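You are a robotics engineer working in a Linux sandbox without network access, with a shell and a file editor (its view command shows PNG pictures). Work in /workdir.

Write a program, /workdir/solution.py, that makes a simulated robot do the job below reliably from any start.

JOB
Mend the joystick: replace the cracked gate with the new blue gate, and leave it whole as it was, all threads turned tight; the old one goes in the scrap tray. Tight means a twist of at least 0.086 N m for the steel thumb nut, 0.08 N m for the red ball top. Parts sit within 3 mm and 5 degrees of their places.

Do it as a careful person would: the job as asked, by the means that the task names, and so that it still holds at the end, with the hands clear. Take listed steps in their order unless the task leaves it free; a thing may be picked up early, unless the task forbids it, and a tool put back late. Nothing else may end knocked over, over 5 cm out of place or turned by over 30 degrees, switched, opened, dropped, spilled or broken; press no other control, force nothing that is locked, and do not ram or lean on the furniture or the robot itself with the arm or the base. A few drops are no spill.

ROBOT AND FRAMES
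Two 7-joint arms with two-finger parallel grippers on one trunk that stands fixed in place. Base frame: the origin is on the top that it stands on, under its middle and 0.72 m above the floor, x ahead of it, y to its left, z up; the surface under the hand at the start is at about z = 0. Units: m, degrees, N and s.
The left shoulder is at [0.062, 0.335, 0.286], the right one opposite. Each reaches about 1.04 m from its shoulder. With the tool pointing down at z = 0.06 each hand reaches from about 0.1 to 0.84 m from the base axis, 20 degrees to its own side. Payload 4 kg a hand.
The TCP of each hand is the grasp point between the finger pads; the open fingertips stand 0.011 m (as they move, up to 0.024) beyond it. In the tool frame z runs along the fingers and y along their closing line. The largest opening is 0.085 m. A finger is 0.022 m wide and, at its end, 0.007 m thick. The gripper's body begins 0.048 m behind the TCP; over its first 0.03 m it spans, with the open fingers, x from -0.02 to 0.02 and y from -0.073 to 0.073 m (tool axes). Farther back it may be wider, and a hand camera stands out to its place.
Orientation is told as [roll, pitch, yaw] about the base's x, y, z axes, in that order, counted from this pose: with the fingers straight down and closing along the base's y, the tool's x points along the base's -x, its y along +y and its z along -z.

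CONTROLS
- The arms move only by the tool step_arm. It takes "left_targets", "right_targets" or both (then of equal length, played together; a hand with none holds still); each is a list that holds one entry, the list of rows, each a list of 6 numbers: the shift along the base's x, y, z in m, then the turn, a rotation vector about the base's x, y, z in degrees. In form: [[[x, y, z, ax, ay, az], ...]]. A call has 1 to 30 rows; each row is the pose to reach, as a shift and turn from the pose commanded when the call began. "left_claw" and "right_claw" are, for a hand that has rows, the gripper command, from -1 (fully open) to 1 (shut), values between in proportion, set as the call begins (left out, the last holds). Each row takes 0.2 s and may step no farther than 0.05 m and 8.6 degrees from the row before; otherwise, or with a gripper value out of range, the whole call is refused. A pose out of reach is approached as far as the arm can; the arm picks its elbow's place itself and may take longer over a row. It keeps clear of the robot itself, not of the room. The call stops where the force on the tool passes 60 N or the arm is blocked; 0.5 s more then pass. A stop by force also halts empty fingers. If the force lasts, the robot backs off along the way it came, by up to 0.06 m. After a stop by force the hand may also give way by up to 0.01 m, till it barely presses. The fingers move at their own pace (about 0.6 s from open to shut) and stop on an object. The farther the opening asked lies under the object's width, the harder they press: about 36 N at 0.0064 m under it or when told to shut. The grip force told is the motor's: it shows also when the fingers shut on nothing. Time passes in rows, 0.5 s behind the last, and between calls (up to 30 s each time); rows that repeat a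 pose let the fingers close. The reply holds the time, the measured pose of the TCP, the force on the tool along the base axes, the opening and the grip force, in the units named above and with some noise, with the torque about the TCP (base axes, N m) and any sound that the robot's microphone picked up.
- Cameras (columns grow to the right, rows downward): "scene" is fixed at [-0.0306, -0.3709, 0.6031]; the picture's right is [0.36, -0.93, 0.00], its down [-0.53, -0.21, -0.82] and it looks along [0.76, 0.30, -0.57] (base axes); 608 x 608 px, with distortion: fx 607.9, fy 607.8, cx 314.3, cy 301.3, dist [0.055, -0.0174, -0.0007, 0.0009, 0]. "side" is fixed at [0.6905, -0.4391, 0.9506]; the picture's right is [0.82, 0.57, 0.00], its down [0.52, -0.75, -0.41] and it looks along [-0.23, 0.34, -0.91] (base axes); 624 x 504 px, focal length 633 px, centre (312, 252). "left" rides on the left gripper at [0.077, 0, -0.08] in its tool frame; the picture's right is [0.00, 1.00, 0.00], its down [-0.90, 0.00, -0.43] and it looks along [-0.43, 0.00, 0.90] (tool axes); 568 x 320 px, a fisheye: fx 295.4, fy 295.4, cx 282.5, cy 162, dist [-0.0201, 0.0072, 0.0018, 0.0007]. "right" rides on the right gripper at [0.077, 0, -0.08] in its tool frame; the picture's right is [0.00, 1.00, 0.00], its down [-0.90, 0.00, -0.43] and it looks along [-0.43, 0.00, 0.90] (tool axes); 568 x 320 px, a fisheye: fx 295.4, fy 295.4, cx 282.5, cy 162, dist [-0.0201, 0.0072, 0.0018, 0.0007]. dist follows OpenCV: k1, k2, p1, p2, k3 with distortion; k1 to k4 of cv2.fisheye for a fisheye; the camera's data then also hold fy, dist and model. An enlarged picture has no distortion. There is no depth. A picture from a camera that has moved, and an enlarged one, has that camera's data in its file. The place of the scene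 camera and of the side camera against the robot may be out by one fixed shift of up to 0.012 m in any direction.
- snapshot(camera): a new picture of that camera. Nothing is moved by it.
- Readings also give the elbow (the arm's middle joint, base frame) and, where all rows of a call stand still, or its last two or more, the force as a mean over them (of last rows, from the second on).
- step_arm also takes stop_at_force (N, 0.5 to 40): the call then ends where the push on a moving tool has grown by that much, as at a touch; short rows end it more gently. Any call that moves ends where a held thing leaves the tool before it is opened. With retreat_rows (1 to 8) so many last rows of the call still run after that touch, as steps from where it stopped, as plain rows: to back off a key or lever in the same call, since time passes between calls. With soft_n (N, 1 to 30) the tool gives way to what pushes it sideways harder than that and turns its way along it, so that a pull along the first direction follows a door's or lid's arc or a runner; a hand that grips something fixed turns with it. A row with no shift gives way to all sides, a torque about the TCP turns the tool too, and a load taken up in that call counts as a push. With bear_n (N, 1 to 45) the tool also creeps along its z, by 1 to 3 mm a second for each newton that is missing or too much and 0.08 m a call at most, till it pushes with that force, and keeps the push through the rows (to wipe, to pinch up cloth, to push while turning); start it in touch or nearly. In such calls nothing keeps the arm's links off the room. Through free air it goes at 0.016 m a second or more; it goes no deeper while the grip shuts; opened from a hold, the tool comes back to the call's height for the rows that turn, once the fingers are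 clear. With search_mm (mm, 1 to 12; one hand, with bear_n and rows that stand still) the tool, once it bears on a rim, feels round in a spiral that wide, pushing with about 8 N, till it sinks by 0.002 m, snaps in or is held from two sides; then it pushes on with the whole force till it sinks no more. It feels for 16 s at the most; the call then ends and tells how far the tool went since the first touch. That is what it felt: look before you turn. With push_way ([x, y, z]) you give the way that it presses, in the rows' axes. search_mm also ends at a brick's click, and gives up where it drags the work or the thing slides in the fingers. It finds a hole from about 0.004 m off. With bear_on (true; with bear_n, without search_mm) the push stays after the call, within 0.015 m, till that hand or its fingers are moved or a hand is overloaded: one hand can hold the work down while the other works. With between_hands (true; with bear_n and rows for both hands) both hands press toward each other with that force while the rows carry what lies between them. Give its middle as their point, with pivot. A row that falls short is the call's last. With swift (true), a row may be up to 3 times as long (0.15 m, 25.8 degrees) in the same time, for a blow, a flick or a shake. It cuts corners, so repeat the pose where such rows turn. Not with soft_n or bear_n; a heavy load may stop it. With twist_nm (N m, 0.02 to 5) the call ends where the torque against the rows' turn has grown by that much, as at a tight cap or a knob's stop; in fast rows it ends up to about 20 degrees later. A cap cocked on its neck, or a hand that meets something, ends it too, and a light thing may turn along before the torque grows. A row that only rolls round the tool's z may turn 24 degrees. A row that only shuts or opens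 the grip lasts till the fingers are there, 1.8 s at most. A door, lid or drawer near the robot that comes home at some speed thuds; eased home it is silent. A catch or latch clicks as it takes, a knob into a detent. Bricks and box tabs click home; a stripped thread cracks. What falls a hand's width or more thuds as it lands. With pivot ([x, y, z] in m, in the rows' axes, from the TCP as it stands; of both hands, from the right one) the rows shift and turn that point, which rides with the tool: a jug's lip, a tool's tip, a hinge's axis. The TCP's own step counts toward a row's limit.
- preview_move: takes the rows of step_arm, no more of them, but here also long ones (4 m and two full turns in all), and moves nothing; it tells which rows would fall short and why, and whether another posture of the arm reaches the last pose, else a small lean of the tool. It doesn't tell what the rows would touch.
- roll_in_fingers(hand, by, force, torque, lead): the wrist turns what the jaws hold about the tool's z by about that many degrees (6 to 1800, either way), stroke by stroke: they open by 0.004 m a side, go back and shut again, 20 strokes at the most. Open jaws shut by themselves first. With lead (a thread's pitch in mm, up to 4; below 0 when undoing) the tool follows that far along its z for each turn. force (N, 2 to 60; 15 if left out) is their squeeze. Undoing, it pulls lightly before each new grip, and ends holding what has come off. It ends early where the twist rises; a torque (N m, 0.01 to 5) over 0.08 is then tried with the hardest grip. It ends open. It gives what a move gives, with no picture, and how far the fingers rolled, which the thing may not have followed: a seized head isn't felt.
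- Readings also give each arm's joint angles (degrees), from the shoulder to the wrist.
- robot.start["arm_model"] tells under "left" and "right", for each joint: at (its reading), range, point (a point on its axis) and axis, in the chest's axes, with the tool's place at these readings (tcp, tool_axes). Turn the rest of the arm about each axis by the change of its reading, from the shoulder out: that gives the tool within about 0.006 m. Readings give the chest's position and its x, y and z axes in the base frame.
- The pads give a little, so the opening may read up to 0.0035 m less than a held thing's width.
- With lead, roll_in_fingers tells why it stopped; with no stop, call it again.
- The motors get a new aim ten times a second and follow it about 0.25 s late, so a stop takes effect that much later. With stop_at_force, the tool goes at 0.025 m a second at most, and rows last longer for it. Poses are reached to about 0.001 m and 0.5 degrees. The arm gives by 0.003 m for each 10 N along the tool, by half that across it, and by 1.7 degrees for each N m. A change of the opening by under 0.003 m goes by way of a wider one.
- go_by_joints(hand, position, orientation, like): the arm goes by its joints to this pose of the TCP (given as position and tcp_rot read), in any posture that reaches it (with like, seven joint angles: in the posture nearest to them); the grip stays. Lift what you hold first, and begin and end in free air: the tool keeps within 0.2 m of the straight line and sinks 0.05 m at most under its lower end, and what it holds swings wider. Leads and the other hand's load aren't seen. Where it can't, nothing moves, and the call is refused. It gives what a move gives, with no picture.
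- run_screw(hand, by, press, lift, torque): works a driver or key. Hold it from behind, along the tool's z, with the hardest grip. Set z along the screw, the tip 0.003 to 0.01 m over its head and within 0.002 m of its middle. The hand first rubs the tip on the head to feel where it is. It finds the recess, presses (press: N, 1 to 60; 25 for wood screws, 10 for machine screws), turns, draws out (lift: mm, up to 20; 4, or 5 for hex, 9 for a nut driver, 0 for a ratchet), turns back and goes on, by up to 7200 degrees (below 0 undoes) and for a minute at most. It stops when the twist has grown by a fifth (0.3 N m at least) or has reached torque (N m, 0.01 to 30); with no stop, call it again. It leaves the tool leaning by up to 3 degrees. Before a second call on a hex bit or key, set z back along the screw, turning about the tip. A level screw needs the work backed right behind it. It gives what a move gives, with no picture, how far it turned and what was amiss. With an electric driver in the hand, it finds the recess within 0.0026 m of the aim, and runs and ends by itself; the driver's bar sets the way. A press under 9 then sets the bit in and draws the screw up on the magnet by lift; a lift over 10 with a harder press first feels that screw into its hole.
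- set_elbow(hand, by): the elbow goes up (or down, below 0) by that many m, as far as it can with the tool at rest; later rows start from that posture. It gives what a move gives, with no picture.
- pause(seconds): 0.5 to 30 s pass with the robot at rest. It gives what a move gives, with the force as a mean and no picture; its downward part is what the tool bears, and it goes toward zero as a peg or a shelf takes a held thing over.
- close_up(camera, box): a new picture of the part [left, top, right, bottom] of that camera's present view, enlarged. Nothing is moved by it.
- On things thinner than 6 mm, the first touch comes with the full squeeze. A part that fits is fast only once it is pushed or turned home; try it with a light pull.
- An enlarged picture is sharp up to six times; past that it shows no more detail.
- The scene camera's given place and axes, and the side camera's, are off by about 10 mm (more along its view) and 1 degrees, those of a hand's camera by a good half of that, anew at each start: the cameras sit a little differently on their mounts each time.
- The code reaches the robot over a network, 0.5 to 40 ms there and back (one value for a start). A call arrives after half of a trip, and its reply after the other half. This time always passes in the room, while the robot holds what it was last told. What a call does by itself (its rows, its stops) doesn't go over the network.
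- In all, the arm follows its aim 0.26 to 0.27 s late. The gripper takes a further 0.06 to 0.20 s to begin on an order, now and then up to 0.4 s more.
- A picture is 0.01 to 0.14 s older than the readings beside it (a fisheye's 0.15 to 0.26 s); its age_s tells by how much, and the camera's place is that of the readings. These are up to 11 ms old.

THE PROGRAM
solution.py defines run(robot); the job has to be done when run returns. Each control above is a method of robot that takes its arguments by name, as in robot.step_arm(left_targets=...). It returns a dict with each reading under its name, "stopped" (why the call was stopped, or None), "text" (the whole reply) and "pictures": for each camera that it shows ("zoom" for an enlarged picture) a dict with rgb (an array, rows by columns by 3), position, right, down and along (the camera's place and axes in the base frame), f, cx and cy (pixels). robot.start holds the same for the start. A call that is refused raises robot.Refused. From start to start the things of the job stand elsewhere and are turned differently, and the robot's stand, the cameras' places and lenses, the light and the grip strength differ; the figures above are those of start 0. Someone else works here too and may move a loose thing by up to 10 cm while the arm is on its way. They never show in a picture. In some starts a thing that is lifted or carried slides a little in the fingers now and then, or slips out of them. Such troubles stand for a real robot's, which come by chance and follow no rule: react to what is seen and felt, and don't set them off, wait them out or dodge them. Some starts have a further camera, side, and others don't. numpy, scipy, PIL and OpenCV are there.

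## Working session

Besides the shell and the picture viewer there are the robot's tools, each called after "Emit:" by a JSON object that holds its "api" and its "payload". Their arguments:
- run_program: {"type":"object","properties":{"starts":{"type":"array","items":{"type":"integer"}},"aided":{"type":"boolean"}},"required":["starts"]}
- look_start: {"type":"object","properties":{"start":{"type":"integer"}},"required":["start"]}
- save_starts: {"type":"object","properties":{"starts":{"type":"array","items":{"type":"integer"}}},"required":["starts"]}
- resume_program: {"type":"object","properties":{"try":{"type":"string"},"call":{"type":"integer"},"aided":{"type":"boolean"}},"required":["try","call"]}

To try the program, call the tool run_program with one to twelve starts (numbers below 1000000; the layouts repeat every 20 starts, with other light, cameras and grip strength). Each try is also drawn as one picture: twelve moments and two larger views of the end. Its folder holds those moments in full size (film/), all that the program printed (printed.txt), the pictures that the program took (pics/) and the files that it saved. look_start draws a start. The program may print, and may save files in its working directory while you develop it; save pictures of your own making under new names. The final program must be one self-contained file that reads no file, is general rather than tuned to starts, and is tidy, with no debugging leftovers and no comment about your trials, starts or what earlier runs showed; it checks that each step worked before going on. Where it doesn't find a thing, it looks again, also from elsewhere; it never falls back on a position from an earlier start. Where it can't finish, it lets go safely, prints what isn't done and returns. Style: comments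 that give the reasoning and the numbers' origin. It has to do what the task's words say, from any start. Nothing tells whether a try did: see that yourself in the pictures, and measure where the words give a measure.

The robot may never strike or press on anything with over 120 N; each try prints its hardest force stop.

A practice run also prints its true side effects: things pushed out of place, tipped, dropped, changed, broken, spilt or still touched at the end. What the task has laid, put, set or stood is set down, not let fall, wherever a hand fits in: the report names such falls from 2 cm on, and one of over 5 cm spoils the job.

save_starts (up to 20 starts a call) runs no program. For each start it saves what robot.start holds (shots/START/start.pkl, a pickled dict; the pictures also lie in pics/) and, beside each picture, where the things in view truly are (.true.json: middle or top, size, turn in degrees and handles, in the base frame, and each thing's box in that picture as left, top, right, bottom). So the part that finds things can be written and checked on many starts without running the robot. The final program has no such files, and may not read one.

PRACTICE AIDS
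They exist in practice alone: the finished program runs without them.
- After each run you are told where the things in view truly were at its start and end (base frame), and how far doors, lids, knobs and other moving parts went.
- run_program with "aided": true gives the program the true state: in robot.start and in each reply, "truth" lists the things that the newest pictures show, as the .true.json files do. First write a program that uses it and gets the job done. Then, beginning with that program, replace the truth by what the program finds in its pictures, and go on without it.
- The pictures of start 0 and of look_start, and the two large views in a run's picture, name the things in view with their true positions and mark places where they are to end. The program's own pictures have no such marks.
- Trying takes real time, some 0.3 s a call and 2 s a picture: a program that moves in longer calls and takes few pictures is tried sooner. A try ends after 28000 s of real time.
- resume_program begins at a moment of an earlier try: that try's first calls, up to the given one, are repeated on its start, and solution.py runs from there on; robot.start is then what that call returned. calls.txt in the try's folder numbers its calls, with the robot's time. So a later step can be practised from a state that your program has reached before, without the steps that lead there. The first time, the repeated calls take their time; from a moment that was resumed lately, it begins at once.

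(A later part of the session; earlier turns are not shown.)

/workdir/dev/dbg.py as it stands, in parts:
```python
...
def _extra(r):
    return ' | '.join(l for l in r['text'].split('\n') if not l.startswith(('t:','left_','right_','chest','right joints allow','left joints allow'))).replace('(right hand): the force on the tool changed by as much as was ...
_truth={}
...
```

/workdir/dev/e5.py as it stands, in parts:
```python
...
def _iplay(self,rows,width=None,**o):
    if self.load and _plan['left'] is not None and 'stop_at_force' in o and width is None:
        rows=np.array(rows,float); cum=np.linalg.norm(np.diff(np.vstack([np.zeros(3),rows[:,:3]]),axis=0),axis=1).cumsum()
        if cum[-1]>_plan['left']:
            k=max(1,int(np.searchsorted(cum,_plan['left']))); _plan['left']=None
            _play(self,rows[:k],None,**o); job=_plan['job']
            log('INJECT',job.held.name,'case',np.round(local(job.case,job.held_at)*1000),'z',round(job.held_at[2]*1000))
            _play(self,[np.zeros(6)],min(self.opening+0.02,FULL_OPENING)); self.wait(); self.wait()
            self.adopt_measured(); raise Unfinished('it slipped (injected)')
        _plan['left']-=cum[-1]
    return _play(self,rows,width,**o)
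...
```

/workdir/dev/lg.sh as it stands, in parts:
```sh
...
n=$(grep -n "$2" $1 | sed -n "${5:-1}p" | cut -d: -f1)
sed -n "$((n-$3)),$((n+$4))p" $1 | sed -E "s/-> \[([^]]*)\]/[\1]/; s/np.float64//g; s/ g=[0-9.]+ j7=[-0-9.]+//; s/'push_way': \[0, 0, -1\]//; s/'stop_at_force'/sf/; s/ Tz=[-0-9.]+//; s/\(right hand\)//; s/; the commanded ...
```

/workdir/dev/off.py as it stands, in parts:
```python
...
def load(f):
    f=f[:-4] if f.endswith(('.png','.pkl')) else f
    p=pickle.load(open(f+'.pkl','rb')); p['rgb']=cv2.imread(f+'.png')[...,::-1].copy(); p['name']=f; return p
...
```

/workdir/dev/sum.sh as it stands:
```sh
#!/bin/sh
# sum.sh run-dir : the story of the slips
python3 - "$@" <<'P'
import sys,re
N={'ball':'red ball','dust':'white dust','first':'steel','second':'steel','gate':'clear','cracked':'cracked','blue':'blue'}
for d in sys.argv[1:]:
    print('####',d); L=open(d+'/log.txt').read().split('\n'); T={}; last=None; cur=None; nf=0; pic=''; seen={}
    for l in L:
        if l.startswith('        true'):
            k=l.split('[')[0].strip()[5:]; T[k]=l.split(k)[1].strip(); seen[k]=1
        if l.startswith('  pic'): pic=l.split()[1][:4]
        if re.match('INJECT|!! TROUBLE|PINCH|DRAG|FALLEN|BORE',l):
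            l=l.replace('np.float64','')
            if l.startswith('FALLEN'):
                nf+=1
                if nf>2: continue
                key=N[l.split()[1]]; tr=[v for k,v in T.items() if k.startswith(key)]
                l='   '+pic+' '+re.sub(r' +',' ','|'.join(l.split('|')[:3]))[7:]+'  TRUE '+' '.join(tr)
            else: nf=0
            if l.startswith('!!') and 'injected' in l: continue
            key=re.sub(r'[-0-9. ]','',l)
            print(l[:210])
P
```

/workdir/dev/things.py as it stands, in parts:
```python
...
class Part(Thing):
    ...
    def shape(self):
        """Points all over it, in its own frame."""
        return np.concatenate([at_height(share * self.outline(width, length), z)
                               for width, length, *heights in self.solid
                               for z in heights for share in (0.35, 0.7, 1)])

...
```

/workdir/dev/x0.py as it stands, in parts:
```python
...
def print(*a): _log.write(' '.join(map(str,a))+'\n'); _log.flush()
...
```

```bash
cd /workdir; n=$(grep -n "out of reach)" runs/018_start204/log.txt | head -1 | cut -d: -f1); sed -n "$((n-48)),$((n+22))p" runs/018_start204/log.txt | sed -E "s/np.float64//g; s/ g=[0-9.]+//; s/'push_way': \[0, 0, -1\]//; s/'stop_at_force'/sf/; s/ Tz=[-0-9.]+//; s/\(right hand\)//" | cut -c1-420
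```

```text
SPOT ball top [-0.09 -0.11] 0.0
  t=246.3 4x[0.0, 0.0, 16.1]  {sf: 6} -> [537.1, -188.7, 94.8] [0.2, -24.9, 4.4] F=[-0.1, -1.1, -1.1] o=34.4 j7=86.8 
        true red ball top1 [0.542, -0.188, 0.08] 62.0 122
  t=253.9 26x[20.3, -132.8, -50.1]/121  {sf: 8} -> [558.5, -322.0, 44.2] [-0.2, 59.8, -91.6] F=[-1.0, -0.8, -0.1] o=34.4 j7=100.1 
        true red ball top1 [0.559, -0.308, 0.037] 48.0 37
  t=254.7 1x[-0.0, 0.1, -3.6]  {sf: 4} -> [558.3, -321.9, 40.5] [-0.2, 59.7, -91.6] F=[0.2, -0.1, 0.0] o=34.4 j7=100.3 
        true red ball top1 [0.558, -0.308, 0.034] 48.0 37
  t=256.5 9x[0.0, 0.0, -18.0]  {sf: 3} -> [558.4, -321.7, 32.2] [-0.2, 59.7, -91.5] F=[-0.1, -0.3, 0.2] o=34.4 j7=100.8 stopped in row 7 FORCE
        true red ball top1 [0.558, -0.308, 0.025] 48.0 37
PUT ball top [ 558.5 -317.6   12.7]
  t=257.5 1x[0.0, 0.0, 0.0] w43.4  -> [557.5, -321.4, 32.1] [-0.2, 59.7, -91.5] F=[0.19, 0.01, 0.12] o=43.1 j7=100.8 
        true red ball top1 [0.562, -0.308, 0.025] 53.0 39
  t=258.9 4x[0.0, 0.0, 20.0]  {sf: 6} -> [557.0, -321.1, 52.4] [-0.2, 59.7, -91.5] F=[0.2, -0.2, -0.3] o=43.1 j7=99.6 
  t=260.1 3x[0.0, 0.0, 102.8]   -> [556.1, -320.8, 155.1] [-0.3, 59.7, -91.6] F=[0.2, 0.0, 0.2] o=43.1 j7=94.0 
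  t=262.4 9x[-0.4, 19.8, 0.0]/60   -> [557.7, -301.7, 155.3] [0.0, -0.1, -88.9] F=[0.6, -0.8, -0.5] o=43.1 j7=59.3 
  pic p018_close_views_
  t=269.1 25x[1.3, -32.2, 0.2]/180   -> [559.1, -333.9, 155.3] [-0.2, -0.1, 91.2] F=[-0.8, 0.2, -0.4] o=43.1 j7=-89.2 
  pic p019_close_views_
  t=274.0 15x[-24.9, 15.5, 0.0]/92   -> [534.4, -319.0, 155.3] [0.1, 20.0, -178.7] F=[0.3, 0.7, -0.4] o=43.1 j7=-23.5 
  pic p020_close_views_
FALLEN ball top [ 558. -318.    7.] | 0.87 [ 561.3 -308.8   24.8] t32 1
BORE 0.0 [-0.92 -0.02  0.4 ]
PINCH ball top [ 558.2 -314.    37.8] [ 59. -25.   0.] 65 0.035
  t=282.0 23x[20.6, -1.0, -0.2]/127 w45.0  -> [554.6, -319.0, 155.3] [0.1, -25.1, 58.5] F=[-0.2, -0.8, 0.6] o=45.0 j7=-89.0 
  t=286.8 21x[0.0, 0.0, -103.6]  {sf: 4} -> [554.5, -319.2, 51.5] [0.0, -25.1, 58.7] F=[-0.3, -0.3, 0.4] o=45.0 j7=-78.9 
  t=287.9 3x[3.3, 5.4, -13.6]  {sf: 4} -> [557.3, -314.0, 36.5] [0.1, -25.1, 58.6] F=[0.7, 0.3, 0.8] o=45.0 j7=-78.2 
  t=289.6 1x[0.0, 0.0, 0.0] w0.0  -> [557.4, -313.7, 37.0] [0.0, -25.1, 58.6] F=[0.13, -0.17, 0.33] o=33.7 j7=-78.1 
        true red ball top1 [0.561, -0.307, 0.025] 53.0 39
SPOT ball top [-0.09 -0.11] 0.0
  t=292.7 3x[0.0, 0.0, 11.5]  {sf: 6} -> [557.7, -314.1, 49.2] [0.0, -25.1, 58.7] F=[-0.2, 0.5, -1.0] o=33.7 j7=-79.1 
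        true red ball top1 [0.562, -0.307, 0.037] 53.0 39
  t=297.9 22x[0.2, -3.6, 5.8]/113  {sf: 8} -> [558.1, -316.8, 54.7] [-0.1, 18.5, 166.2] F=[0.6, 0.1, 0.7] o=33.7 j7=-46.0 
        true red ball top1 [0.561, -0.318, 0.041] 144.0 81
  t=302.6 21x[0.2, -3.4, -12.5]/108  {sf: 8} -> [558.7, -320.9, 43.1] [-0.7, 60.1, -91.9] F=[0.4, -0.5, 0.0] o=33.7 j7=-31.0 
        true red ball top1 [0.56, -0.309, 0.034] 98.0 121
  t=303.4 1x[-0.1, -0.0, -3.9]  {sf: 4} -> [558.1, -321.3, 38.8] [-0.7, 60.1, -91.9] F=[0.6, 0.3, -0.4] o=33.7 j7=-30.5 
        true red ball top1 [0.559, -0.31, 0.03] 97.0 121
  t=305.1 9x[0.0, 0.0, -18.0]  {sf: 3} -> [558.1, -321.3, 32.8] [-0.6, 60.1, -91.9] F=[-0.2, 0.0, 0.9] o=33.7 j7=-30.1 stopped in row 6 FORCE
        true red ball top1 [0.559, -0.31, 0.024] 97.0 121
PUT ball top [ 558.2 -310.9   11.1]
  t=306.0 1x[0.0, 0.0, 0.0] w42.7  -> [558.1, -321.3, 32.7] [-0.6, 60.1, -91.9] F=[-0.42, 0.1, 0.03] o=42.5 j7=-30.1 
        true red ball top1 [0.557, -0.313, 0.023] 90.0 130
  t=307.4 4x[0.0, 0.0, 20.0]  {sf: 6} -> [559.0, -321.2, 52.7] [-0.6, 60.0, -92.0] F=[0.8, 0.1, 0.1] o=42.5 j7=-31.4 
        true red ball top1 [0.557, -0.313, 0.023] 89.0 130
  t=308.6 3x[0.0, 0.0, 102.2]   -> [559.7, -320.9, 153.8] [-0.7, 59.9, -92.0] F=[-0.8, 0.4, -0.4] o=42.5 j7=-38.8 
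  t=310.9 9x[-0.8, 25.8, 0.0]/60   -> [556.9, -296.4, 154.5] [0.0, 0.2, -87.8] F=[-0.1, 0.0, 0.1] o=42.5 j7=-77.0 
  pic p021_close_views_
  t=317.0 24x[1.9, -31.0, 1.0]/180   -> [558.5, -320.5, 155.0] [-0.3, 0.0, 128.5] F=[0.2, 0.6, 0.4] o=42.5 j7=-175.2 right hand out of reach, approached as far as the arm can: row 20 (row 20: joint 6, 7 at its end (1 is at the shoulder); short by 0.001 m and 6.0 degrees)
!! TROUBLE ball top the arm stopped short (out of reach)
  t=318.0 1x[0.0, 0.0, 0.0] w51.5  -> [558.5, -320.6, 155.2] [-0.3, 0.0, 128.5] F=[0.2, -0.15, 0.04] o=51.7 j7=-175.2 
  t=322.3 19x[27.0, 131.9, 0.0]/137 w45.0  -> [584.9, -187.9, 154.2] [0.1, 0.1, -94.3] F=[-0.1, 0.2, -0.3] o=45.4 j7=-65.4 
  pic p022_check_case_
CASE [ 585.81 -188.92   -4.23] 6 0.19
  t=324.8 3x[-27.6, -106.7, 0.3]/6   -> [558.6, -296.0, 153.5] [0.3, 0.3, -87.9] F=[-0.4, 0.4, -0.7] o=45.4 j7=-42.8 
  pic p023_close_views_
  t=330.6 24x[0.9, -31.7, 0.6]/180   -> [557.3, -321.6, 155.0] [0.3, 0.2, 128.2] F=[0.0, -0.2, -0.1] o=45.4 j7=-175.5 right hand out of reach, approached as far as the arm can: row 20 (row 20: joint 6, 7 at its end (1 is at the shoulder); short by 0.001 m and 6.0 degrees)
!! TROUBLE ball top the arm stopped short (out of reach)
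  t=331.8 1x[0.0, 0.0, 0.0] w54.4  -> [557.4, -321.4, 155.0] [0.1, 0.0, 128.2] F=[-0.14, -0.04, -0.02] o=54.4 j7=-175.3 
  t=336.1 19x[28.5, 132.7, 0.0]/138 w45.0  -> [586.3, -187.7, 155.8] [-0.2, -0.4, -94.2] F=[-0.2, -0.6, 0.1] o=45.4 j7=-66.0 
  pic p024_check_case_
CASE [ 585.69 -188.56   -4.24] 6 0.2
  t=338.6 3x[-28.4, -106.7, -0.4]/6   -> [559.5, -294.5, 156.1] [-0.3, 0.3, -87.7] F=[-0.4, -0.5, -0.5] o=45.4 j7=-43.7 
  pic p025_close_views_
  t=344.5 24x[0.5, -32.2, -0.3]/180   -> [557.2, -321.1, 154.7] [-0.1, 0.0, 128.2] F=[1.0, 0.4, 0.6] o=45.4 j7=-175.4 right hand out of reach, approached as far as the arm can: row 20 (row 20: joint 6, 7 at its end (1 is at the shoulder); short by 0.001 m and 6.0 degrees)
!! TROUBLE ball top the arm stopped short (out of reach)
  t=345.5 1x[0.0, 0.0, 0.0] w54.4  -> [557.3, -321.1, 154.7] [-0.2, 0.0, 128.2] F=[-0.21, 0.04, -0.14] o=54.5 j7=-175.4 
  t=349.8 19x[28.5, 132.5, 0.3]/138 w45.0  -> [585.8, -188.0, 155.7] [-0.2, -0.4, -93.8] F=[-0.2, 0.6, 0.2] o=45.2 j7=-64.9 
  pic p026_check_case_
CASE [ 586.04 -188.76   -4.21] 6 0.17
  t=352.2 3x[-28.2, -106.6, -0.3]/6   -> [557.9, -296.2, 155.2] [-0.1, -0.1, -87.7] F=[0.9, 0.5, 1.1] o=45.2 j7=-42.3 
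  pic p027_close_views_
```

```bash
cd /workdir; ls runs/018_start204 | grep -v '^p[0-9]' ; head -5 runs/018_start204/calls.txt | cut -c1-300; python3 - <<'E'
import pickle
s=pickle.load(open('shots/0/start.pkl','rb')) if __import__('os').path.exists('shots/0/start.pkl') else None
import pprint
pprint.pprint(s['arm_model']['right'],width=200)
print(s['text'])
E
```

```text
calls.txt
film
film.png
log.txt
pics
printed.txt
solution.py
1 1.1 s step_arm
2 3.0 s step_arm
3 15.1 s go_by_joints
4 15.8 s step_arm
5 16.9 s pause
{'at': [-44.41, 30.64, -81.56, 84.1, 30.3, 90.77, 144.63],
 'axis': [[0.0, 0.0, 1.0], [0.6998, 0.7144, 0.0], [-0.3641, 0.3567, -0.8604], [-0.5053, 0.7003, 0.5042], [-0.8156, -0.5784, -0.0141], [-0.5784, 0.8157, -0.0003], [-0.0007, -0.0001, 1.0]],
 'point': [[0.06, -0.33, -0.1283], [0.0562, -0.3338, 0.0], [0.1284, -0.4134, 0.181], [0.2018, -0.484, 0.3653], [0.3685, -0.359, 0.3714], [0.4548, -0.2976, 0.3729], [0.4549, -0.2974, 0.2054]],
 'range': [[-175.0, 175.0], [-126.0, 126.0], [-175.0, 175.0], [2.0, 145.0], [-175.0, 175.0], [-117.0, 117.0], [-175.0, 175.0]],
 'slides': [False, False, False, False, False, False, False],
 'tcp': [0.4549, -0.2974, 0.0634],
 'tool_axes': [[-1.0, 0.0004, -0.0007], [0.0004, 1.0, 0.0002], [0.0007, 0.0001, -1.0]]}
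t: 0.0
left_position: [0.4533, 0.0776, 0.3294]
left_tcp_rot: [0.0, 0.0, 0.0]
left_force: [0.8, -0.3, -0.5]
left_ft_torque: [0.01, -0.01, -0.02]
left_opening: 0.0853
left_finger_force: 0.0
left_joint angles: [20.5, 22.9, -18.9, 74.8, 7.3, 83.5, 141.2]
left_elbow: [0.2141, 0.2801, 0.6742]
right_position: [0.455, -0.2973, 0.3492]
right_tcp_rot: [0.0, 0.0, 0.0]
right_force: [0.4, -0.4, 0.2]
right_ft_torque: [0.02, -0.01, 0.05]
right_opening: 0.0853
right_finger_force: 0.0
right_joint angles: [-44.4, 30.6, -81.6, 84.1, 30.3, 90.8, 144.6]
right_elbow: [0.203, -0.4814, 0.6519]
chest position: [-0.0001, 0.0, 0.2859]
chest axes: [[1.0, -0.0002, 0.0], [0.0002, 1.0, 0.0], [0.0, 0.0, 1.0]]
```

```bash
cd /workdir; sh dev/sum.sh runs/018_start200 runs/018_start201 runs/018_start207 | cut -c1-230 | head -120
```

```text
#### runs/018_start200
INJECT dust sleeve case [ 25. -27.] z 104
   p016 dust sleeve [ 621. -187. 104.] | 0.88 [ 620.6 -186.5 67.9] t0 1 | 0.87 [ 620.6 -186.5 67.8] t0 1   TRUE [0.621, -0.186, 0.067] 2.0 0
!! TROUBLE gate cover it slipped out of the fingers
   p027 gate cover [ 598. -208. 103.] | 0.70 [ 594.4 -196.4 54.3] t0 1 | 0.69 [ 594.3 -196.6 54.3] t1 1   TRUE [0.594, -0.196, 0.054] -79.0 0
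PINCH gate cover [ 579.6 -199.4   71.8] [-169.    0.    0.] 0 0.058
   p030 gate cover [ 610. -315. 7.] | 0.76 [ 609.1 -314.9 10.4] t1 1 | 0.74 [ 609.2 -314.9 8.9] t1 1   TRUE [0.609, -0.315, 0.01] 95.0 0
INJECT cracked gate case [-34.  -4.] z 105
   p039 cracked gate [ 562. -165. 104.] | 0.86 [ 563.3 -165.1 50.5] t19 1 | 0.86 [ 563.3 -165. 50.9] t18 1   TRUE [0.563, -0.165, 0.05] 2.0 17
DRAG cracked gate None 0 False
!! TROUBLE cracked gate there is no way to get at the cracked gate
   p044 cracked gate [ 562. -165. 46.] | 0.86 [ 563.3 -165.2 50.5] t19 1 | 0.86 [ 563.4 -165.2 50.5] t18 1   TRUE [0.563, -0.165, 0.05] 2.0 17
DRAG cracked gate None 0 False
!! TROUBLE cracked gate there is no way to get at the cracked gate
   p049 cracked gate [ 562. -165. 46.] | 0.87 [ 563.3 -165.2 50.6] t19 1 | 0.86 [ 563.3 -165.2 50.6] t18 1   TRUE [0.563, -0.165, 0.05] 2.0 17
DRAG cracked gate None 0 False
!! TROUBLE cracked gate there is no way to get at the cracked gate
   p054 cracked gate [ 562. -165. 46.] | 0.86 [ 563.3 -165.3 50.5] t19 1 | 0.86 [ 563.3 -165.1 50.7] t18 1   TRUE [0.563, -0.165, 0.05] 2.0 17
DRAG cracked gate None 0 False
!! TROUBLE cracked gate there is no way to get at the cracked gate
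   p059 cracked gate [ 562. -165. 46.] | 0.86 [ 563.2 -165.2 50.6] t19 1 | 0.86 [ 563.3 -165.2 50.7] t19 1   TRUE [0.563, -0.165, 0.05] 2.0 17
DRAG cracked gate None 0 False
!! TROUBLE cracked gate there is no way to get at the cracked gate
   p064 cracked gate [ 562. -165. 46.] | 0.86 [ 563.2 -165.2 50.6] t18 1 | 0.86 [ 563.2 -165.1 50.8] t19 1   TRUE [0.563, -0.165, 0.05] 2.0 17
DRAG cracked gate None 0 False
!! TROUBLE cracked gate there is no way to get at the cracked gate
   p069 cracked gate [ 562. -165. 46.] | 0.87 [ 563.2 -165.2 50.5] t19 1 | 0.86 [ 563.2 -165.2 50.4] t19 1   TRUE [0.563, -0.165, 0.05] 2.0 17
DRAG cracked gate None 0 False
!! TROUBLE cracked gate there is no way to get at the cracked gate
#### runs/018_start201
INJECT ball top case [  -1. -107.] z 63
   p014 ball top [ 599. -282. 62.] | 0.89 [ 595.3 -281.7 23. ] t38 1  TRUE [0.596, -0.282, 0.023] 32.0 0
BORE 0.18 [-0.43  0.9   0.08]
INJECT dust sleeve case [ 34. -64.] z 76
   p021 dust sleeve [ 624. -233. 76.] | 0.90 [ 625.6 -234.8 66.7] t4 1 | 0.90 [ 625.6 -234.8 66.6] t4 1   TRUE [0.626, -0.235, 0.066] 9.0 4
INJECT second thumb nut case [-43.  20.] z 65
   p030 second thumb nut [ 530. -169. 65.] | 0.52 [ 535.9 -152.5 27.8] t94 0 | 0.48 [ 533.9 -142.4 34.9] t88 0   TRUE [0.732, -0.285, 0.013] 113.0 0 [0.535, -0.159, 0.047] 100.0 90
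   p034 second thumb nut [798. -82. 7.] | 0.50 [ 831.9 -108.4 25.8] t136 0 | 0.57 [ 831.9 -109.8 23.4] t27 0   TRUE [0.732, -0.285, 0.013] 113.0 0 [0.535, -0.159, 0.047] 100.0 90
!! TROUBLE second thumb nut the second thumb nut was not found
   p155 second thumb nut [ 530. -169. 65.] | 0.53 [ 533.9 -158.6 48.2] t96 1 | 0.53 [ 536.1 -152.9 26.2] t94 0   TRUE [0.732, -0.285, 0.013] 113.0 0 [0.535, -0.159, 0.047] 100.0 90
   p159 second thumb nut [ 602. -298. 39.] | 0.55 [ 589.9 -331.7 2. ] t153 0 | 0.55 [ 590. -331.7 2.1] t153 0   TRUE [0.732, -0.285, 0.013] 113.0 0 [0.535, -0.159, 0.047] 100.0 90
PINCH second thumb nut [ 523.9 -160.1   69.2] [189.  30.   0.] 119 0.0197
!! TROUBLE second thumb nut it slipped out of the fingers
   p178 second thumb nut [ 529. -160. 65.] | 0.51 [ 576.8 -178.5 47.7] t2 0 | 0.50 [ 576.9 -178.4 47.2] t2 0   TRUE [0.732, -0.285, 0.013] 113.0 0 [0.531, -0.157, 0.047] -37.0 90
   p182 second thumb nut [ 602. -297. 39.] | 0.56 [ 590.1 -331.9 2. ] t154 0 | 0.56 [ 590. -331.9 1.8] t155 0   TRUE [0.732, -0.285, 0.013] 113.0 0 [0.531, -0.157, 0.047] -37.0 90
!! TROUBLE second thumb nut the second thumb nut was not found
   p303 second thumb nut [ 529. -160. 65.] | 0.41 [ 532.9 -156.4 48.7] t160 1 | 0.40 [ 532.8 -156.3 48.9] t158 1   TRUE [0.732, -0.285, 0.013] 113.0 0 [0.531, -0.157, 0.047] -37.0 90
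   p307 second thumb nut [ 602. -297. 39.] | 0.55 [ 589.5 -331.7 1.9] t158 0 | 0.57 [ 588.5 -332.3 2.7] t171 0   TRUE [0.732, -0.285, 0.013] 113.0 0 [0.531, -0.157, 0.047] -37.0 90
!! TROUBLE second thumb nut the second thumb nut was not found
   p421 second thumb nut [ 529. -160. 65.] | 0.45 [ 530.7 -158.1 47.4] t100 1 | 0.50 [ 576.5 -178.5 46.8] t4 0   TRUE [0.732, -0.285, 0.013] 113.0 0 [0.531, -0.157, 0.047] -37.0 90
   p425 second thumb nut [ 602. -297. 39.] | 0.55 [ 590.3 -331.7 2. ] t152 0 | 0.54 [ 590.3 -331.7 2. ] t152 0   TRUE [0.732, -0.285, 0.013] 113.0 0 [0.531, -0.157, 0.047] -37.0 90
!! TROUBLE second thumb nut the second thumb nut was not found
   p541 second thumb nut [ 529. -160. 65.] | 0.49 [ 530.8 -157.3 47.8] t93 1 | 0.50 [ 576.9 -178.7 47.5] t2 0   TRUE [0.732, -0.285, 0.013] 113.0 0 [0.531, -0.157, 0.047] -37.0 90
   p545 second thumb nut [ 602. -297. 39.] | 0.55 [ 590.4 -331.7 1.8] t153 0 | 0.55 [ 590.5 -331.8 1.9] t152 0   TRUE [0.732, -0.285, 0.013] 113.0 0 [0.531, -0.157, 0.047] -37.0 90
!! TROUBLE second thumb nut the second thumb nut was not found
   p663 second thumb nut [ 529. -160. 65.] | 0.41 [ 532.1 -156. 49.1] t162 1 | 0.40 [ 502.3 -126.9 46.6] t104 0   TRUE [0.732, -0.285, 0.013] 113.0 0 [0.531, -0.157, 0.047] -37.0 90
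   p667 second thumb nut [798. -81. 7.] | 0.51 [ 831.7 -108. 27.3] t135 0 | 0.61 [ 832.9 -109.8 25. ] t36 0   TRUE [0.732, -0.285, 0.013] 113.0 0 [0.531, -0.157, 0.047] -37.0 90
!! TROUBLE second thumb nut the second thumb nut was not found
#### runs/018_start207
INJECT ball top case [-4. 91.] z 62
   p014 ball top [ 582. -123. 62.]  TRUE [0.672, -0.054, 0.023] -154.0 0
   p018 ball top [672. -54. 7.] | 0.95 [671.7 -54.4 22.5] t21 1 | 0.40 [670.2 -36.8 -0.8] t7 0  TRUE [0.672, -0.054, 0.023] -154.0 0
BORE 0.0 [-0.86  0.22  0.46]
INJECT gate cover case [-134. -116.] z 43
   p031 gate cover [ 423. -309. 43.] | 0.78 [ 423.1 -308.1 10.3] t1 1 | 0.78 [ 423.1 -308.2 10.4] t0 1   TRUE [0.423, -0.308, 0.01] 89.0 0
INJECT blue gate case [253. 127.] z 53
   p045 blue gate [ 842. -126. 52.] | 0.89 [ 840.7 -127.4 20.2] t1 1 | 0.89 [ 840.7 -127.4 20.1] t1 1   TRUE [0.841, -0.127, 0.02] -39.0 0
INJECT gate cover case [-133. -110.] z 61
   p055 gate cover [ 426. -303. 61.] | 0.78 [ 426. -303. 10.6] t1 1 | 0.78 [ 426. -303. 10.7] t1 1   TRUE [0.426, -0.303, 0.01] 86.0 0
INJECT second thumb nut case [-0. 40.] z 57
   p067 second thumb nut [ 578. -175. 58.] | 0.83 [ 578.5 -174. 63.7] t4 1 | 0.82 [ 578.3 -173.9 63.7] t2 1   TRUE [0.517, -0.081, 0.013] -160.0 0 [0.578, -0.174, 0.063] 144.0 0
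!! TROUBLE first thumb nut it slipped out of the fingers
   p079 first thumb nut [ 540. -164. 67.] | 0.73 [ 578.1 -173.7 59. ] t1 0 | 0.74 [ 578.2 -173.3 58.8] t4 0   TRUE [0.538, -0.173, 0.047] -5.0 90 [0.578, -0.174, 0.059] -21.0 0
   p083 first thumb nut [ 719. -108. 35.] | 0.64 [ 722.1 -106.2 31.8] t162 0 | 0.63 [ 722.1 -106.2 31.8] t162 0   TRUE [0.538, -0.173, 0.047] -5.0 90 [0.578, -0.174, 0.059] -21.0 0
!! TROUBLE first thumb nut the first thumb nut was not found
   p196 first thumb nut [ 540. -164. 67.] | 0.77 [ 578.2 -173.6 59.3] t2 0 | 0.77 [ 578.2 -173.7 59.4] t2 0   TRUE [0.538, -0.173, 0.047] -5.0 90 [0.578, -0.174, 0.059] -21.0 0
   p200 first thumb nut [ 719. -107. 35.] | 0.62 [ 723. -106.1 31.8] t164 0 | 0.61 [ 722.5 -106.4 32.1] t163 0   TRUE [0.538, -0.173, 0.047] -5.0 90 [0.578, -0.174, 0.059] -21.0 0
PINCH first thumb nut [ 717.7 -108.8   43.6] [ 17. -15.   0.] 154 0.0197
!! TROUBLE first thumb nut the fingers did not close on the first thumb nut
   p259 first thumb nut [ 723. -107. 36.] | 0.64 [ 722.8 -105.9 32.3] t163 0 | 0.63 [ 722.7 -105.9 32.3] t163 0   TRUE [0.538, -0.173, 0.047] -5.0 90 [0.578, -0.174, 0.059] -21.0 0
   p263 first thumb nut [ 719. -107. 35.] | 0.62 [ 722.7 -105.7 32.2] t161 0 | 0.62 [ 723. -105.7 32.1] t160 0   TRUE [0.538, -0.173, 0.047] -5.0 90 [0.578, -0.174, 0.059] -21.0 0
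!! TROUBLE first thumb nut the arm stopped short (out of reach)
!! TROUBLE first thumb nut the arm stopped short (out of reach)
!! TROUBLE first thumb nut the arm stopped short (out of reach)
!! TROUBLE first thumb nut the arm stopped short (out of reach)
!! TROUBLE first thumb nut the arm stopped short (out of reach)
```

```bash
cd /workdir; python3 - <<'E'
import cv2,glob,numpy as np
def g(d,n): return cv2.imread(glob.glob(f'runs/018_start{d}/p{n:03d}_*.png')[0])
rows=[[g(201,n) for n in (28,29,30)],[g(207,n) for n in (77,78,79)],[g(200,n) for n in (37,38,39)]]
print(rows[0][0].shape)
im=np.vstack([np.hstack([cv2.resize(i,(520,520)) for i in r]) for r in rows])
cv2.imwrite('/tmp/a.png',im)
E
```

```text
(568, 568, 3)
```

View /tmp/a.png

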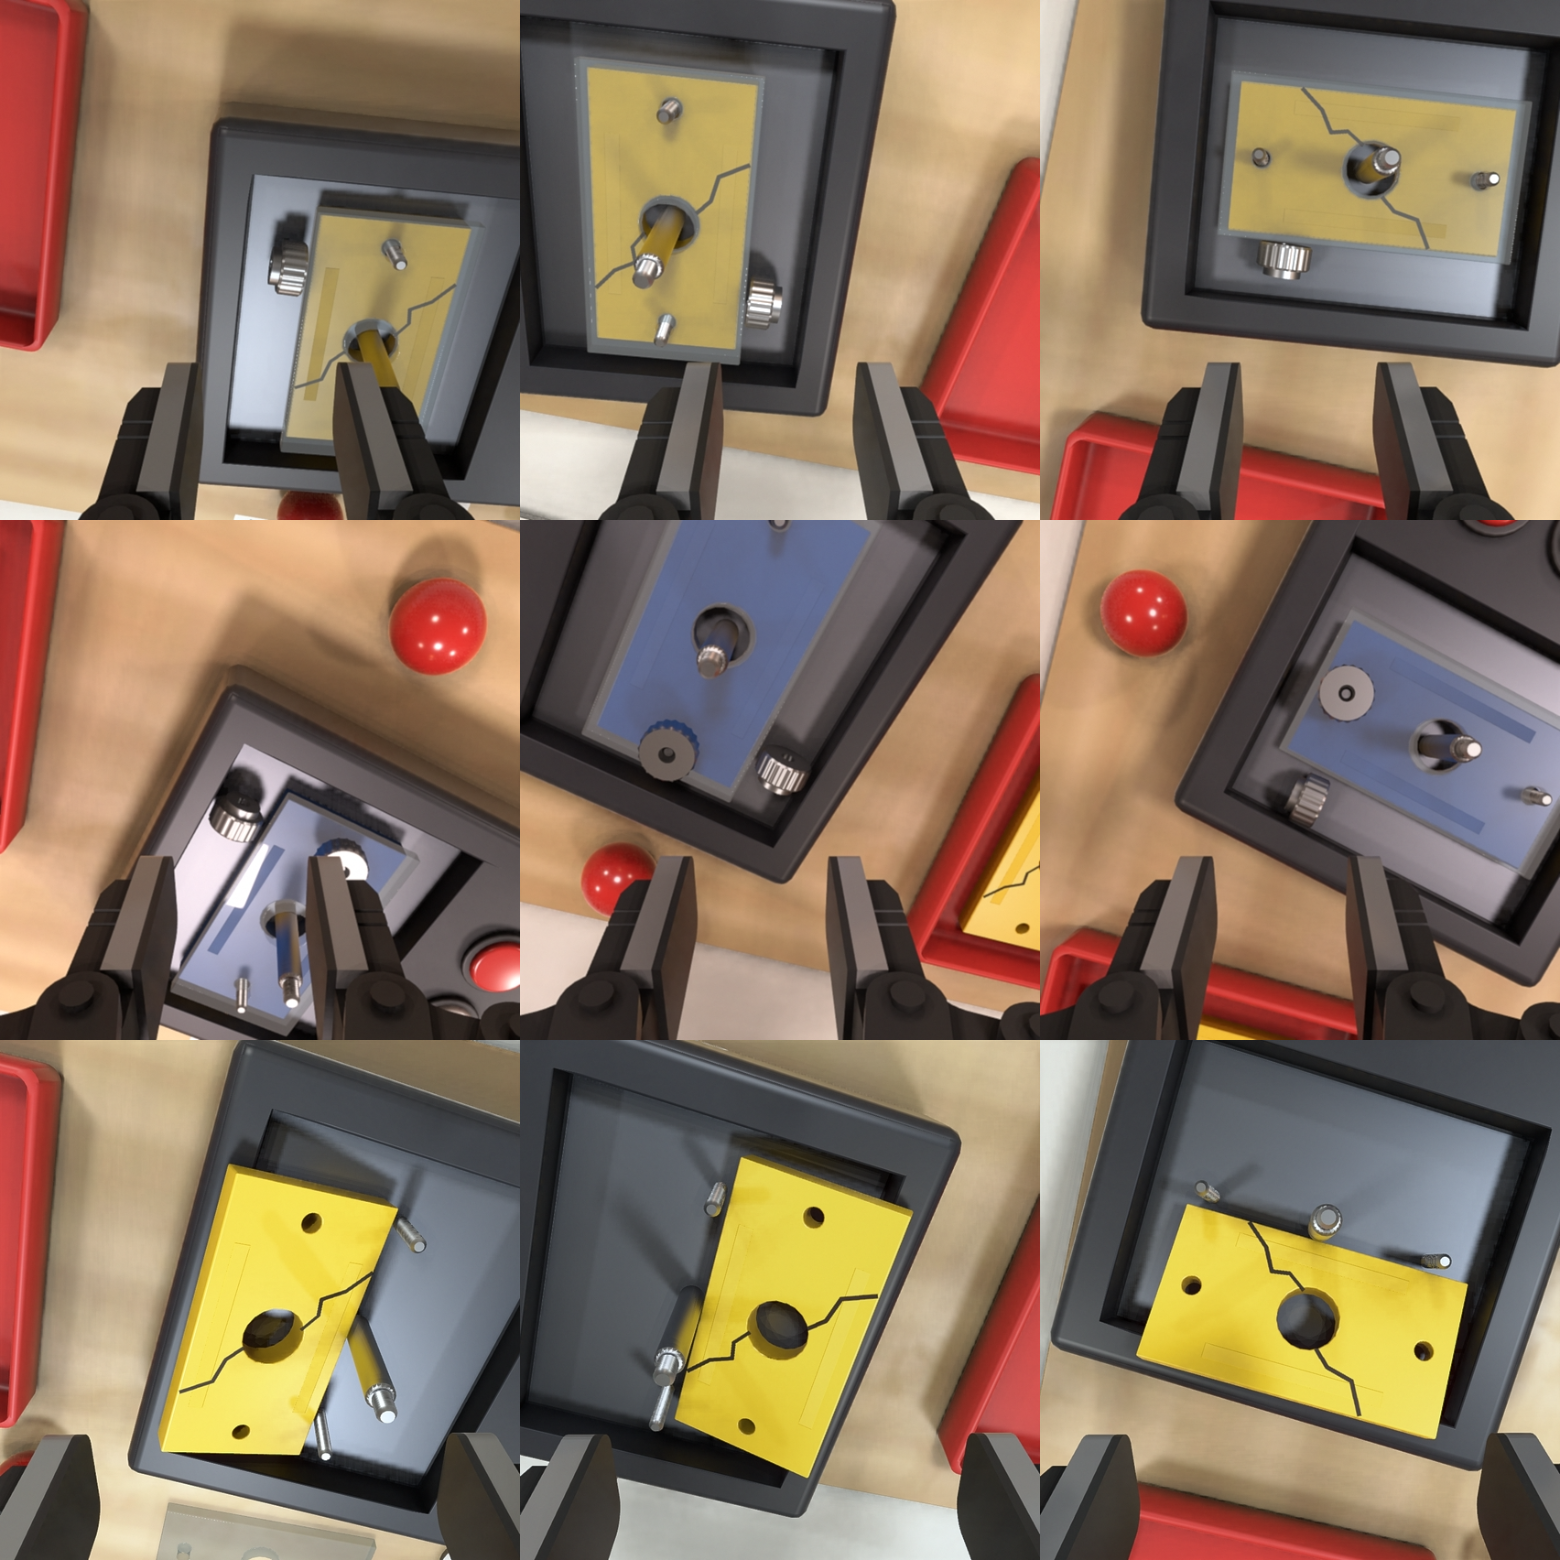

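```bash
cd /workdir; sh dev/sum.sh runs/018_start202 runs/018_start205 runs/018_start206 runs/018_start203 | cut -c1-210 | awk '!s[substr($0,9,45)]++' | head -70; grep -h SPOT runs/018_start205/log.txt runs/018_start202/log.txt; grep -h -m1 CAL runs/018_start205/log.txt | cut -c1-80
```

```text
#### runs/018_start202
INJECT ball top case [ -21. -117.] z 38
   p014 ball top [ 585. -306. 38.] | 0.92 [ 584.1 -306. 23. ] t24 1  TRUE [0.585, -0.306, 0.023] -5.0 0
BORE 0.04 [-0.09  0.99  0.09]
INJECT gate cover case [-75. -70.] z 63
   p027 gate cover [ 532. -257. 63.] | 0.56 [ 519. -276.7 32.2] t53 1 | 0.41 [ 591.2 -250.9 4.4] t66 0   TRUE [0.519, -0.277, 0.032] 57.0 52
DRAG gate cover [-0.02678953 -0.01350263  0.        ] 13 False
   p030 gate cover [ 520. -275. 30.] | 0.41 [ 469.6 -230.2 -16.1] t79 0 | 0.37 [ 468.3 -228.7 36.9] t78 1   TRUE [0.518, -0.278, 0.031] 55.0 50
   p034 gate cover [ 610. -193. 26.] | 0.51 [ 609.2 -190.1 44.2] t13 0 | 0.50 [ 608.6 -190. 44.7] t25 0   TRUE [0.518, -0.278, 0.031] 55.0 50
DRAG gate cover None 0 False
!! TROUBLE gate cover there is no way to get at the gate cover
   p144 gate cover [789. -50. 36.] | 0.73 [834.1 -46.8 26.8] t85 0 | 0.61 [810. -52.2 53.2] t82 0   TRUE [0.518, -0.278, 0.031] 55.0 50
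   p147 gate cover [750. -51. 48.] | 0.69 [791.2 -47.2 22.1] t86 0 | 0.52 [728.1 -84.1 35.2] t96 0   TRUE [0.518, -0.278, 0.031] 55.0 50
!! TROUBLE gate cover the gate cover was not found
   p280 gate cover [789. -50. 36.] | 0.70 [827.1 -47.3 37.2] t86 0 | 0.67 [750.1 -48.6 44.4] t86 1   TRUE [0.518, -0.278, 0.031] 55.0 50
   p283 gate cover [750. -52. 44.] | 0.76 [802.7 -47.6 31.2] t85 0 | 0.59 [714.1 -48. 18.1] t84 0   TRUE [0.518, -0.278, 0.031] 55.0 50
   p312 gate cover [859. -53. 37.] | 0.85 [904.4 -45.5 12.9] t79 0 | 0.83 [940.1 -40.3 -11.9] t80 0   TRUE [0.518, -0.278, 0.031] 55.0 50
   p316 gate cover [879. -52. 27.] | 0.86 [890. -48.6 28.4] t79 1 | 0.83 [907.5 -44.9 9.7] t79 0   TRUE [0.518, -0.278, 0.031] 55.0 50
   p320 gate cover [890. -52. 28.] | 0.81 [934.1 -41.4 -6.5] t79 0 | 0.80 [907. -45.6 13.2] t79 0   TRUE [0.518, -0.278, 0.031] 55.0 50
   p324 gate cover [ 610. -193. 26.] | 0.52 [ 608.9 -189.9 43.9] t12 0 | 0.52 [ 609.1 -190. 43.3] t7 0   TRUE [0.518, -0.278, 0.031] 55.0 50
!! TROUBLE gate cover the arm stopped short (out of reach)
#### runs/018_start205
INJECT second thumb nut case [-26.  17.] z 100
   p020 second thumb nut [ 562. -136. 100.] | 0.89 [ 562.6 -135.8 59.1] t7 1 | 0.88 [ 562.6 -135.8 59.1] t8 1   TRUE [0.751, -0.284, 0.013] 17.0 0 [0.562, -0.136, 0.059] 120.0 0
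INJECT second thumb nut case [-122.  -71.] z 44
   p046 second thumb nut [ 464. -221. 44.] | 0.61 [ 469.8 -217.3 22.1] t72 1 | 0.54 [ 432.7 -161.4 21.7] t24 0   TRUE [0.751, -0.284, 0.013] 17.0 0 [0.469, -0.217, 0.021] 138.0 70
DRAG second thumb nut [-0.00886195 -0.00463312  0.        ] 4 False
   p049 second thumb nut [ 468. -223. 20.] | 0.58 [ 464.9 -217.2 21.4] t62 1 | 0.58 [ 464.9 -217.1 21.6] t62 1   TRUE [0.751, -0.284, 0.013] 17.0 0 [0.465, -0.217, 0.021] 109.0 59
   p052 second thumb nut [ 463. -222. 19.] | 0.63 [ 462.3 -217.2 21.6] t55 1 | 0.62 [ 462.2 -217. 21.1] t54 1   TRUE [0.751, -0.284, 0.013] 17.0 0 [0.462, -0.217, 0.021] 88.0 51
DRAG second thumb nut [ 0.00844338 -0.00535811  0.        ] 0 False
!! TROUBLE second thumb nut there is no way to get at the second thumb nut
   p056 second thumb nut [ 461. -222. 18.] | 0.60 [ 462.2 -217.2 21.3] t54 1 | 0.60 [ 462.1 -217.2 21.1] t55 1   TRUE [0.751, -0.284, 0.013] 17.0 0 [0.462, -0.217, 0.021] 88.0 51
   p060 second thumb nut [ 461. -222. 18.] | 0.61 [ 462.2 -217. 20.9] t54 1 | 0.60 [ 462.2 -217.2 21.4] t55 1   TRUE [0.751, -0.284, 0.013] 17.0 0 [0.462, -0.217, 0.021] 88.0 51
   p064 second thumb nut [ 461. -222. 17.] | 0.61 [ 462.4 -217. 20.9] t54 1 | 0.57 [ 462.4 -217. 21.3] t54 1   TRUE [0.751, -0.284, 0.013] 17.0 0 [0.462, -0.217, 0.021] 88.0 51
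   p068 second thumb nut [ 461. -222. 17.] | 0.62 [ 462.3 -217.2 21.1] t54 1 | 0.61 [ 462.4 -217.4 21.7] t53 1   TRUE [0.751, -0.284, 0.013] 17.0 0 [0.462, -0.217, 0.021] 88.0 51
   p072 second thumb nut [ 461. -222. 17.] | 0.60 [ 462.2 -217. 21.1] t55 1 | 0.60 [ 462.4 -217.1 22.1] t50 1   TRUE [0.751, -0.284, 0.013] 17.0 0 [0.462, -0.217, 0.021] 88.0 51
#### runs/018_start206
INJECT ball top case [ -26. -113.] z 56
   p014 ball top [ 564. -273. 56.]  TRUE [0.458, -0.261, 0.023] -19.0 0
   p018 ball top [ 458. -261. 7.] | 0.94 [ 457.9 -261.2 23.3] t78 1 | 0.44 [ 467.8 -271.3 5.4] t16 0  TRUE [0.458, -0.261, 0.023] -19.0 0
BORE 0.0 [-0.88 -0.21  0.42]
PINCH ball top [ 455.5 -266.8   36.3] [ 67. -25.   0.] 65 0.035
!! TROUBLE ball top the arm stopped short (out of reach)
#### runs/018_start203
!! TROUBLE first thumb nut it slipped out of the fingers
   p018 first thumb nut [ 664. -111. 17.] | 0.91 [ 665.2 -110.5 13.5] t8 1 | 0.91 [ 664.8 -110.8 13.2] t4 1   TRUE [0.664, -0.11, 0.013] -163.0 0 [0.557, -0.208, 0.059] 5.0 0
INJECT second thumb nut case [19. 52.] z 76
   p025 second thumb nut [ 576. -194. 76.] | 0.81 [ 574.7 -190.4 58.4] t22 1 | 0.81 [ 574.8 -190.1 58.3] t21 1   TRUE [0.665, -0.111, 0.013] -162.0 0 [0.575, -0.19, 0.058] 112.0 26
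PINCH second thumb nut [ 574.7 -189.8   78.2] [-88.   0.   0.] 22 0.0197
   p028 second thumb nut [715. -95. 7.] | 0.92 [ 665.4 -111.7 13.4] t7 0 | 0.93 [ 665.3 -111.8 13.2] t7 0   TRUE [0.665, -0.111, 0.013] -162.0 0 [0.715, -0.095, 0.013] 19.0 0
INJECT gate cover case [-121.  -43.] z 62
   p050 gate cover [ 444. -302. 62.] | 0.81 [ 430.2 -298.6 10.2] t1 1 | 0.81 [ 430.1 -298.5 10.2] t1 1   TRUE [0.43, -0.298, 0.01] 77.0 0
!! TROUBLE second thumb nut the fingers did not close on the second thumb nut
!! TROUBLE second thumb nut the second thumb nut is not held upright
   p065 second thumb nut [715. -95. 7.] | 0.89 [ 665.5 -111.7 14.2] t8 0 | 0.90 [ 665.5 -111.9 14.2] t9 0   TRUE [0.665, -0.111, 0.013] -162.0 0 [0.715, -0.094, 0.013] -136.0 0
INJECT second thumb nut case [-0. 40.] z 58
   p072 second thumb nut [ 557. -207. 58.] | 0.83 [ 557.2 -208.2 63.5] t2 1 | 0.83 [ 557.5 -208.1 63.4] t2 1   TRUE [0.665, -0.111, 0.013] -162.0 0 [0.557, -0.208, 0.063] 73.0 0
INJECT dust sleeve case [13. 36.] z 77
   p090 dust sleeve [ 571. -211. 77.] | 0.86 [ 578.9 -215.4 72.9] t33 1 | 0.86 [ 578.9 -215.3 72.9] t33 1   TRUE [0.579, -0.215, 0.073] -52.0 33
PINCH dust sleeve [ 581.3 -216.5   92.6] [-27.   0.   0.] -33 0.0152
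   p093 dust sleeve [ 582. -111. 7.] | 0.91 [ 582.4 -111.7 22.1] t1 1 | 0.91 [ 582.4 -111.7 22.3] t1 1   TRUE [0.582, -0.111, 0.021] -21.0 0
INJECT ball top case [-21. 110.] z 57
   p103 ball top [ 530. -140. 57.]  TRUE [0.635, -0.108, 0.023] 58.0 0
   p107 ball top [ 635. -108. 7.] | 0.94 [ 634.1 -108.1 23. ] t51 1  TRUE [0.635, -0.108, 0.023] 58.0 0
BORE 0.0 [-0.86 -0.33  0.39]
!! TROUBLE cracked gate the scrap tray was not found
SPOT ball top [-0.05 -0.08] 0.0
SPOT dust sleeve [ 0.02  -0.085] 0.0
SPOT first thumb nut [ 0.09 -0.09] 0.0
SPOT second thumb nut [-0.27  -0.085] 90.0
SPOT second thumb nut [-0.27 -0.08] 90.0
SPOT gate cover [-0.165 -0.105] 90.0
SPOT ball top [-0.115 -0.11 ] 0.0
SPOT ball top [-0.115 -0.11 ] 0.0
SPOT dust sleeve [-0.045 -0.115] 0.0
SPOT first thumb nut [ 0.025 -0.12 ] 0.0
SPOT second thumb nut [-0.05   0.125] 180.0
SPOT gate cover [-0.23  -0.105] 90.0
CAL [ 0.58820495 -0.15388947 -1.8853234 ] [-0.00379037  0.00484859  0.01235862 -
```

```bash
cd /workdir; python3 - <<'E'
import cv2,glob,numpy as np
ims=[cv2.imread('start0/pics/000_scene.png'),cv2.imread('start0/pics/000_side.png')]
ims=[cv2.resize(i,(int(i.shape[1]*700/i.shape[0]),700)) for i in ims]
cv2.imwrite('/tmp/a.png',np.hstack(ims))
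E
```

```text
(no output)
```

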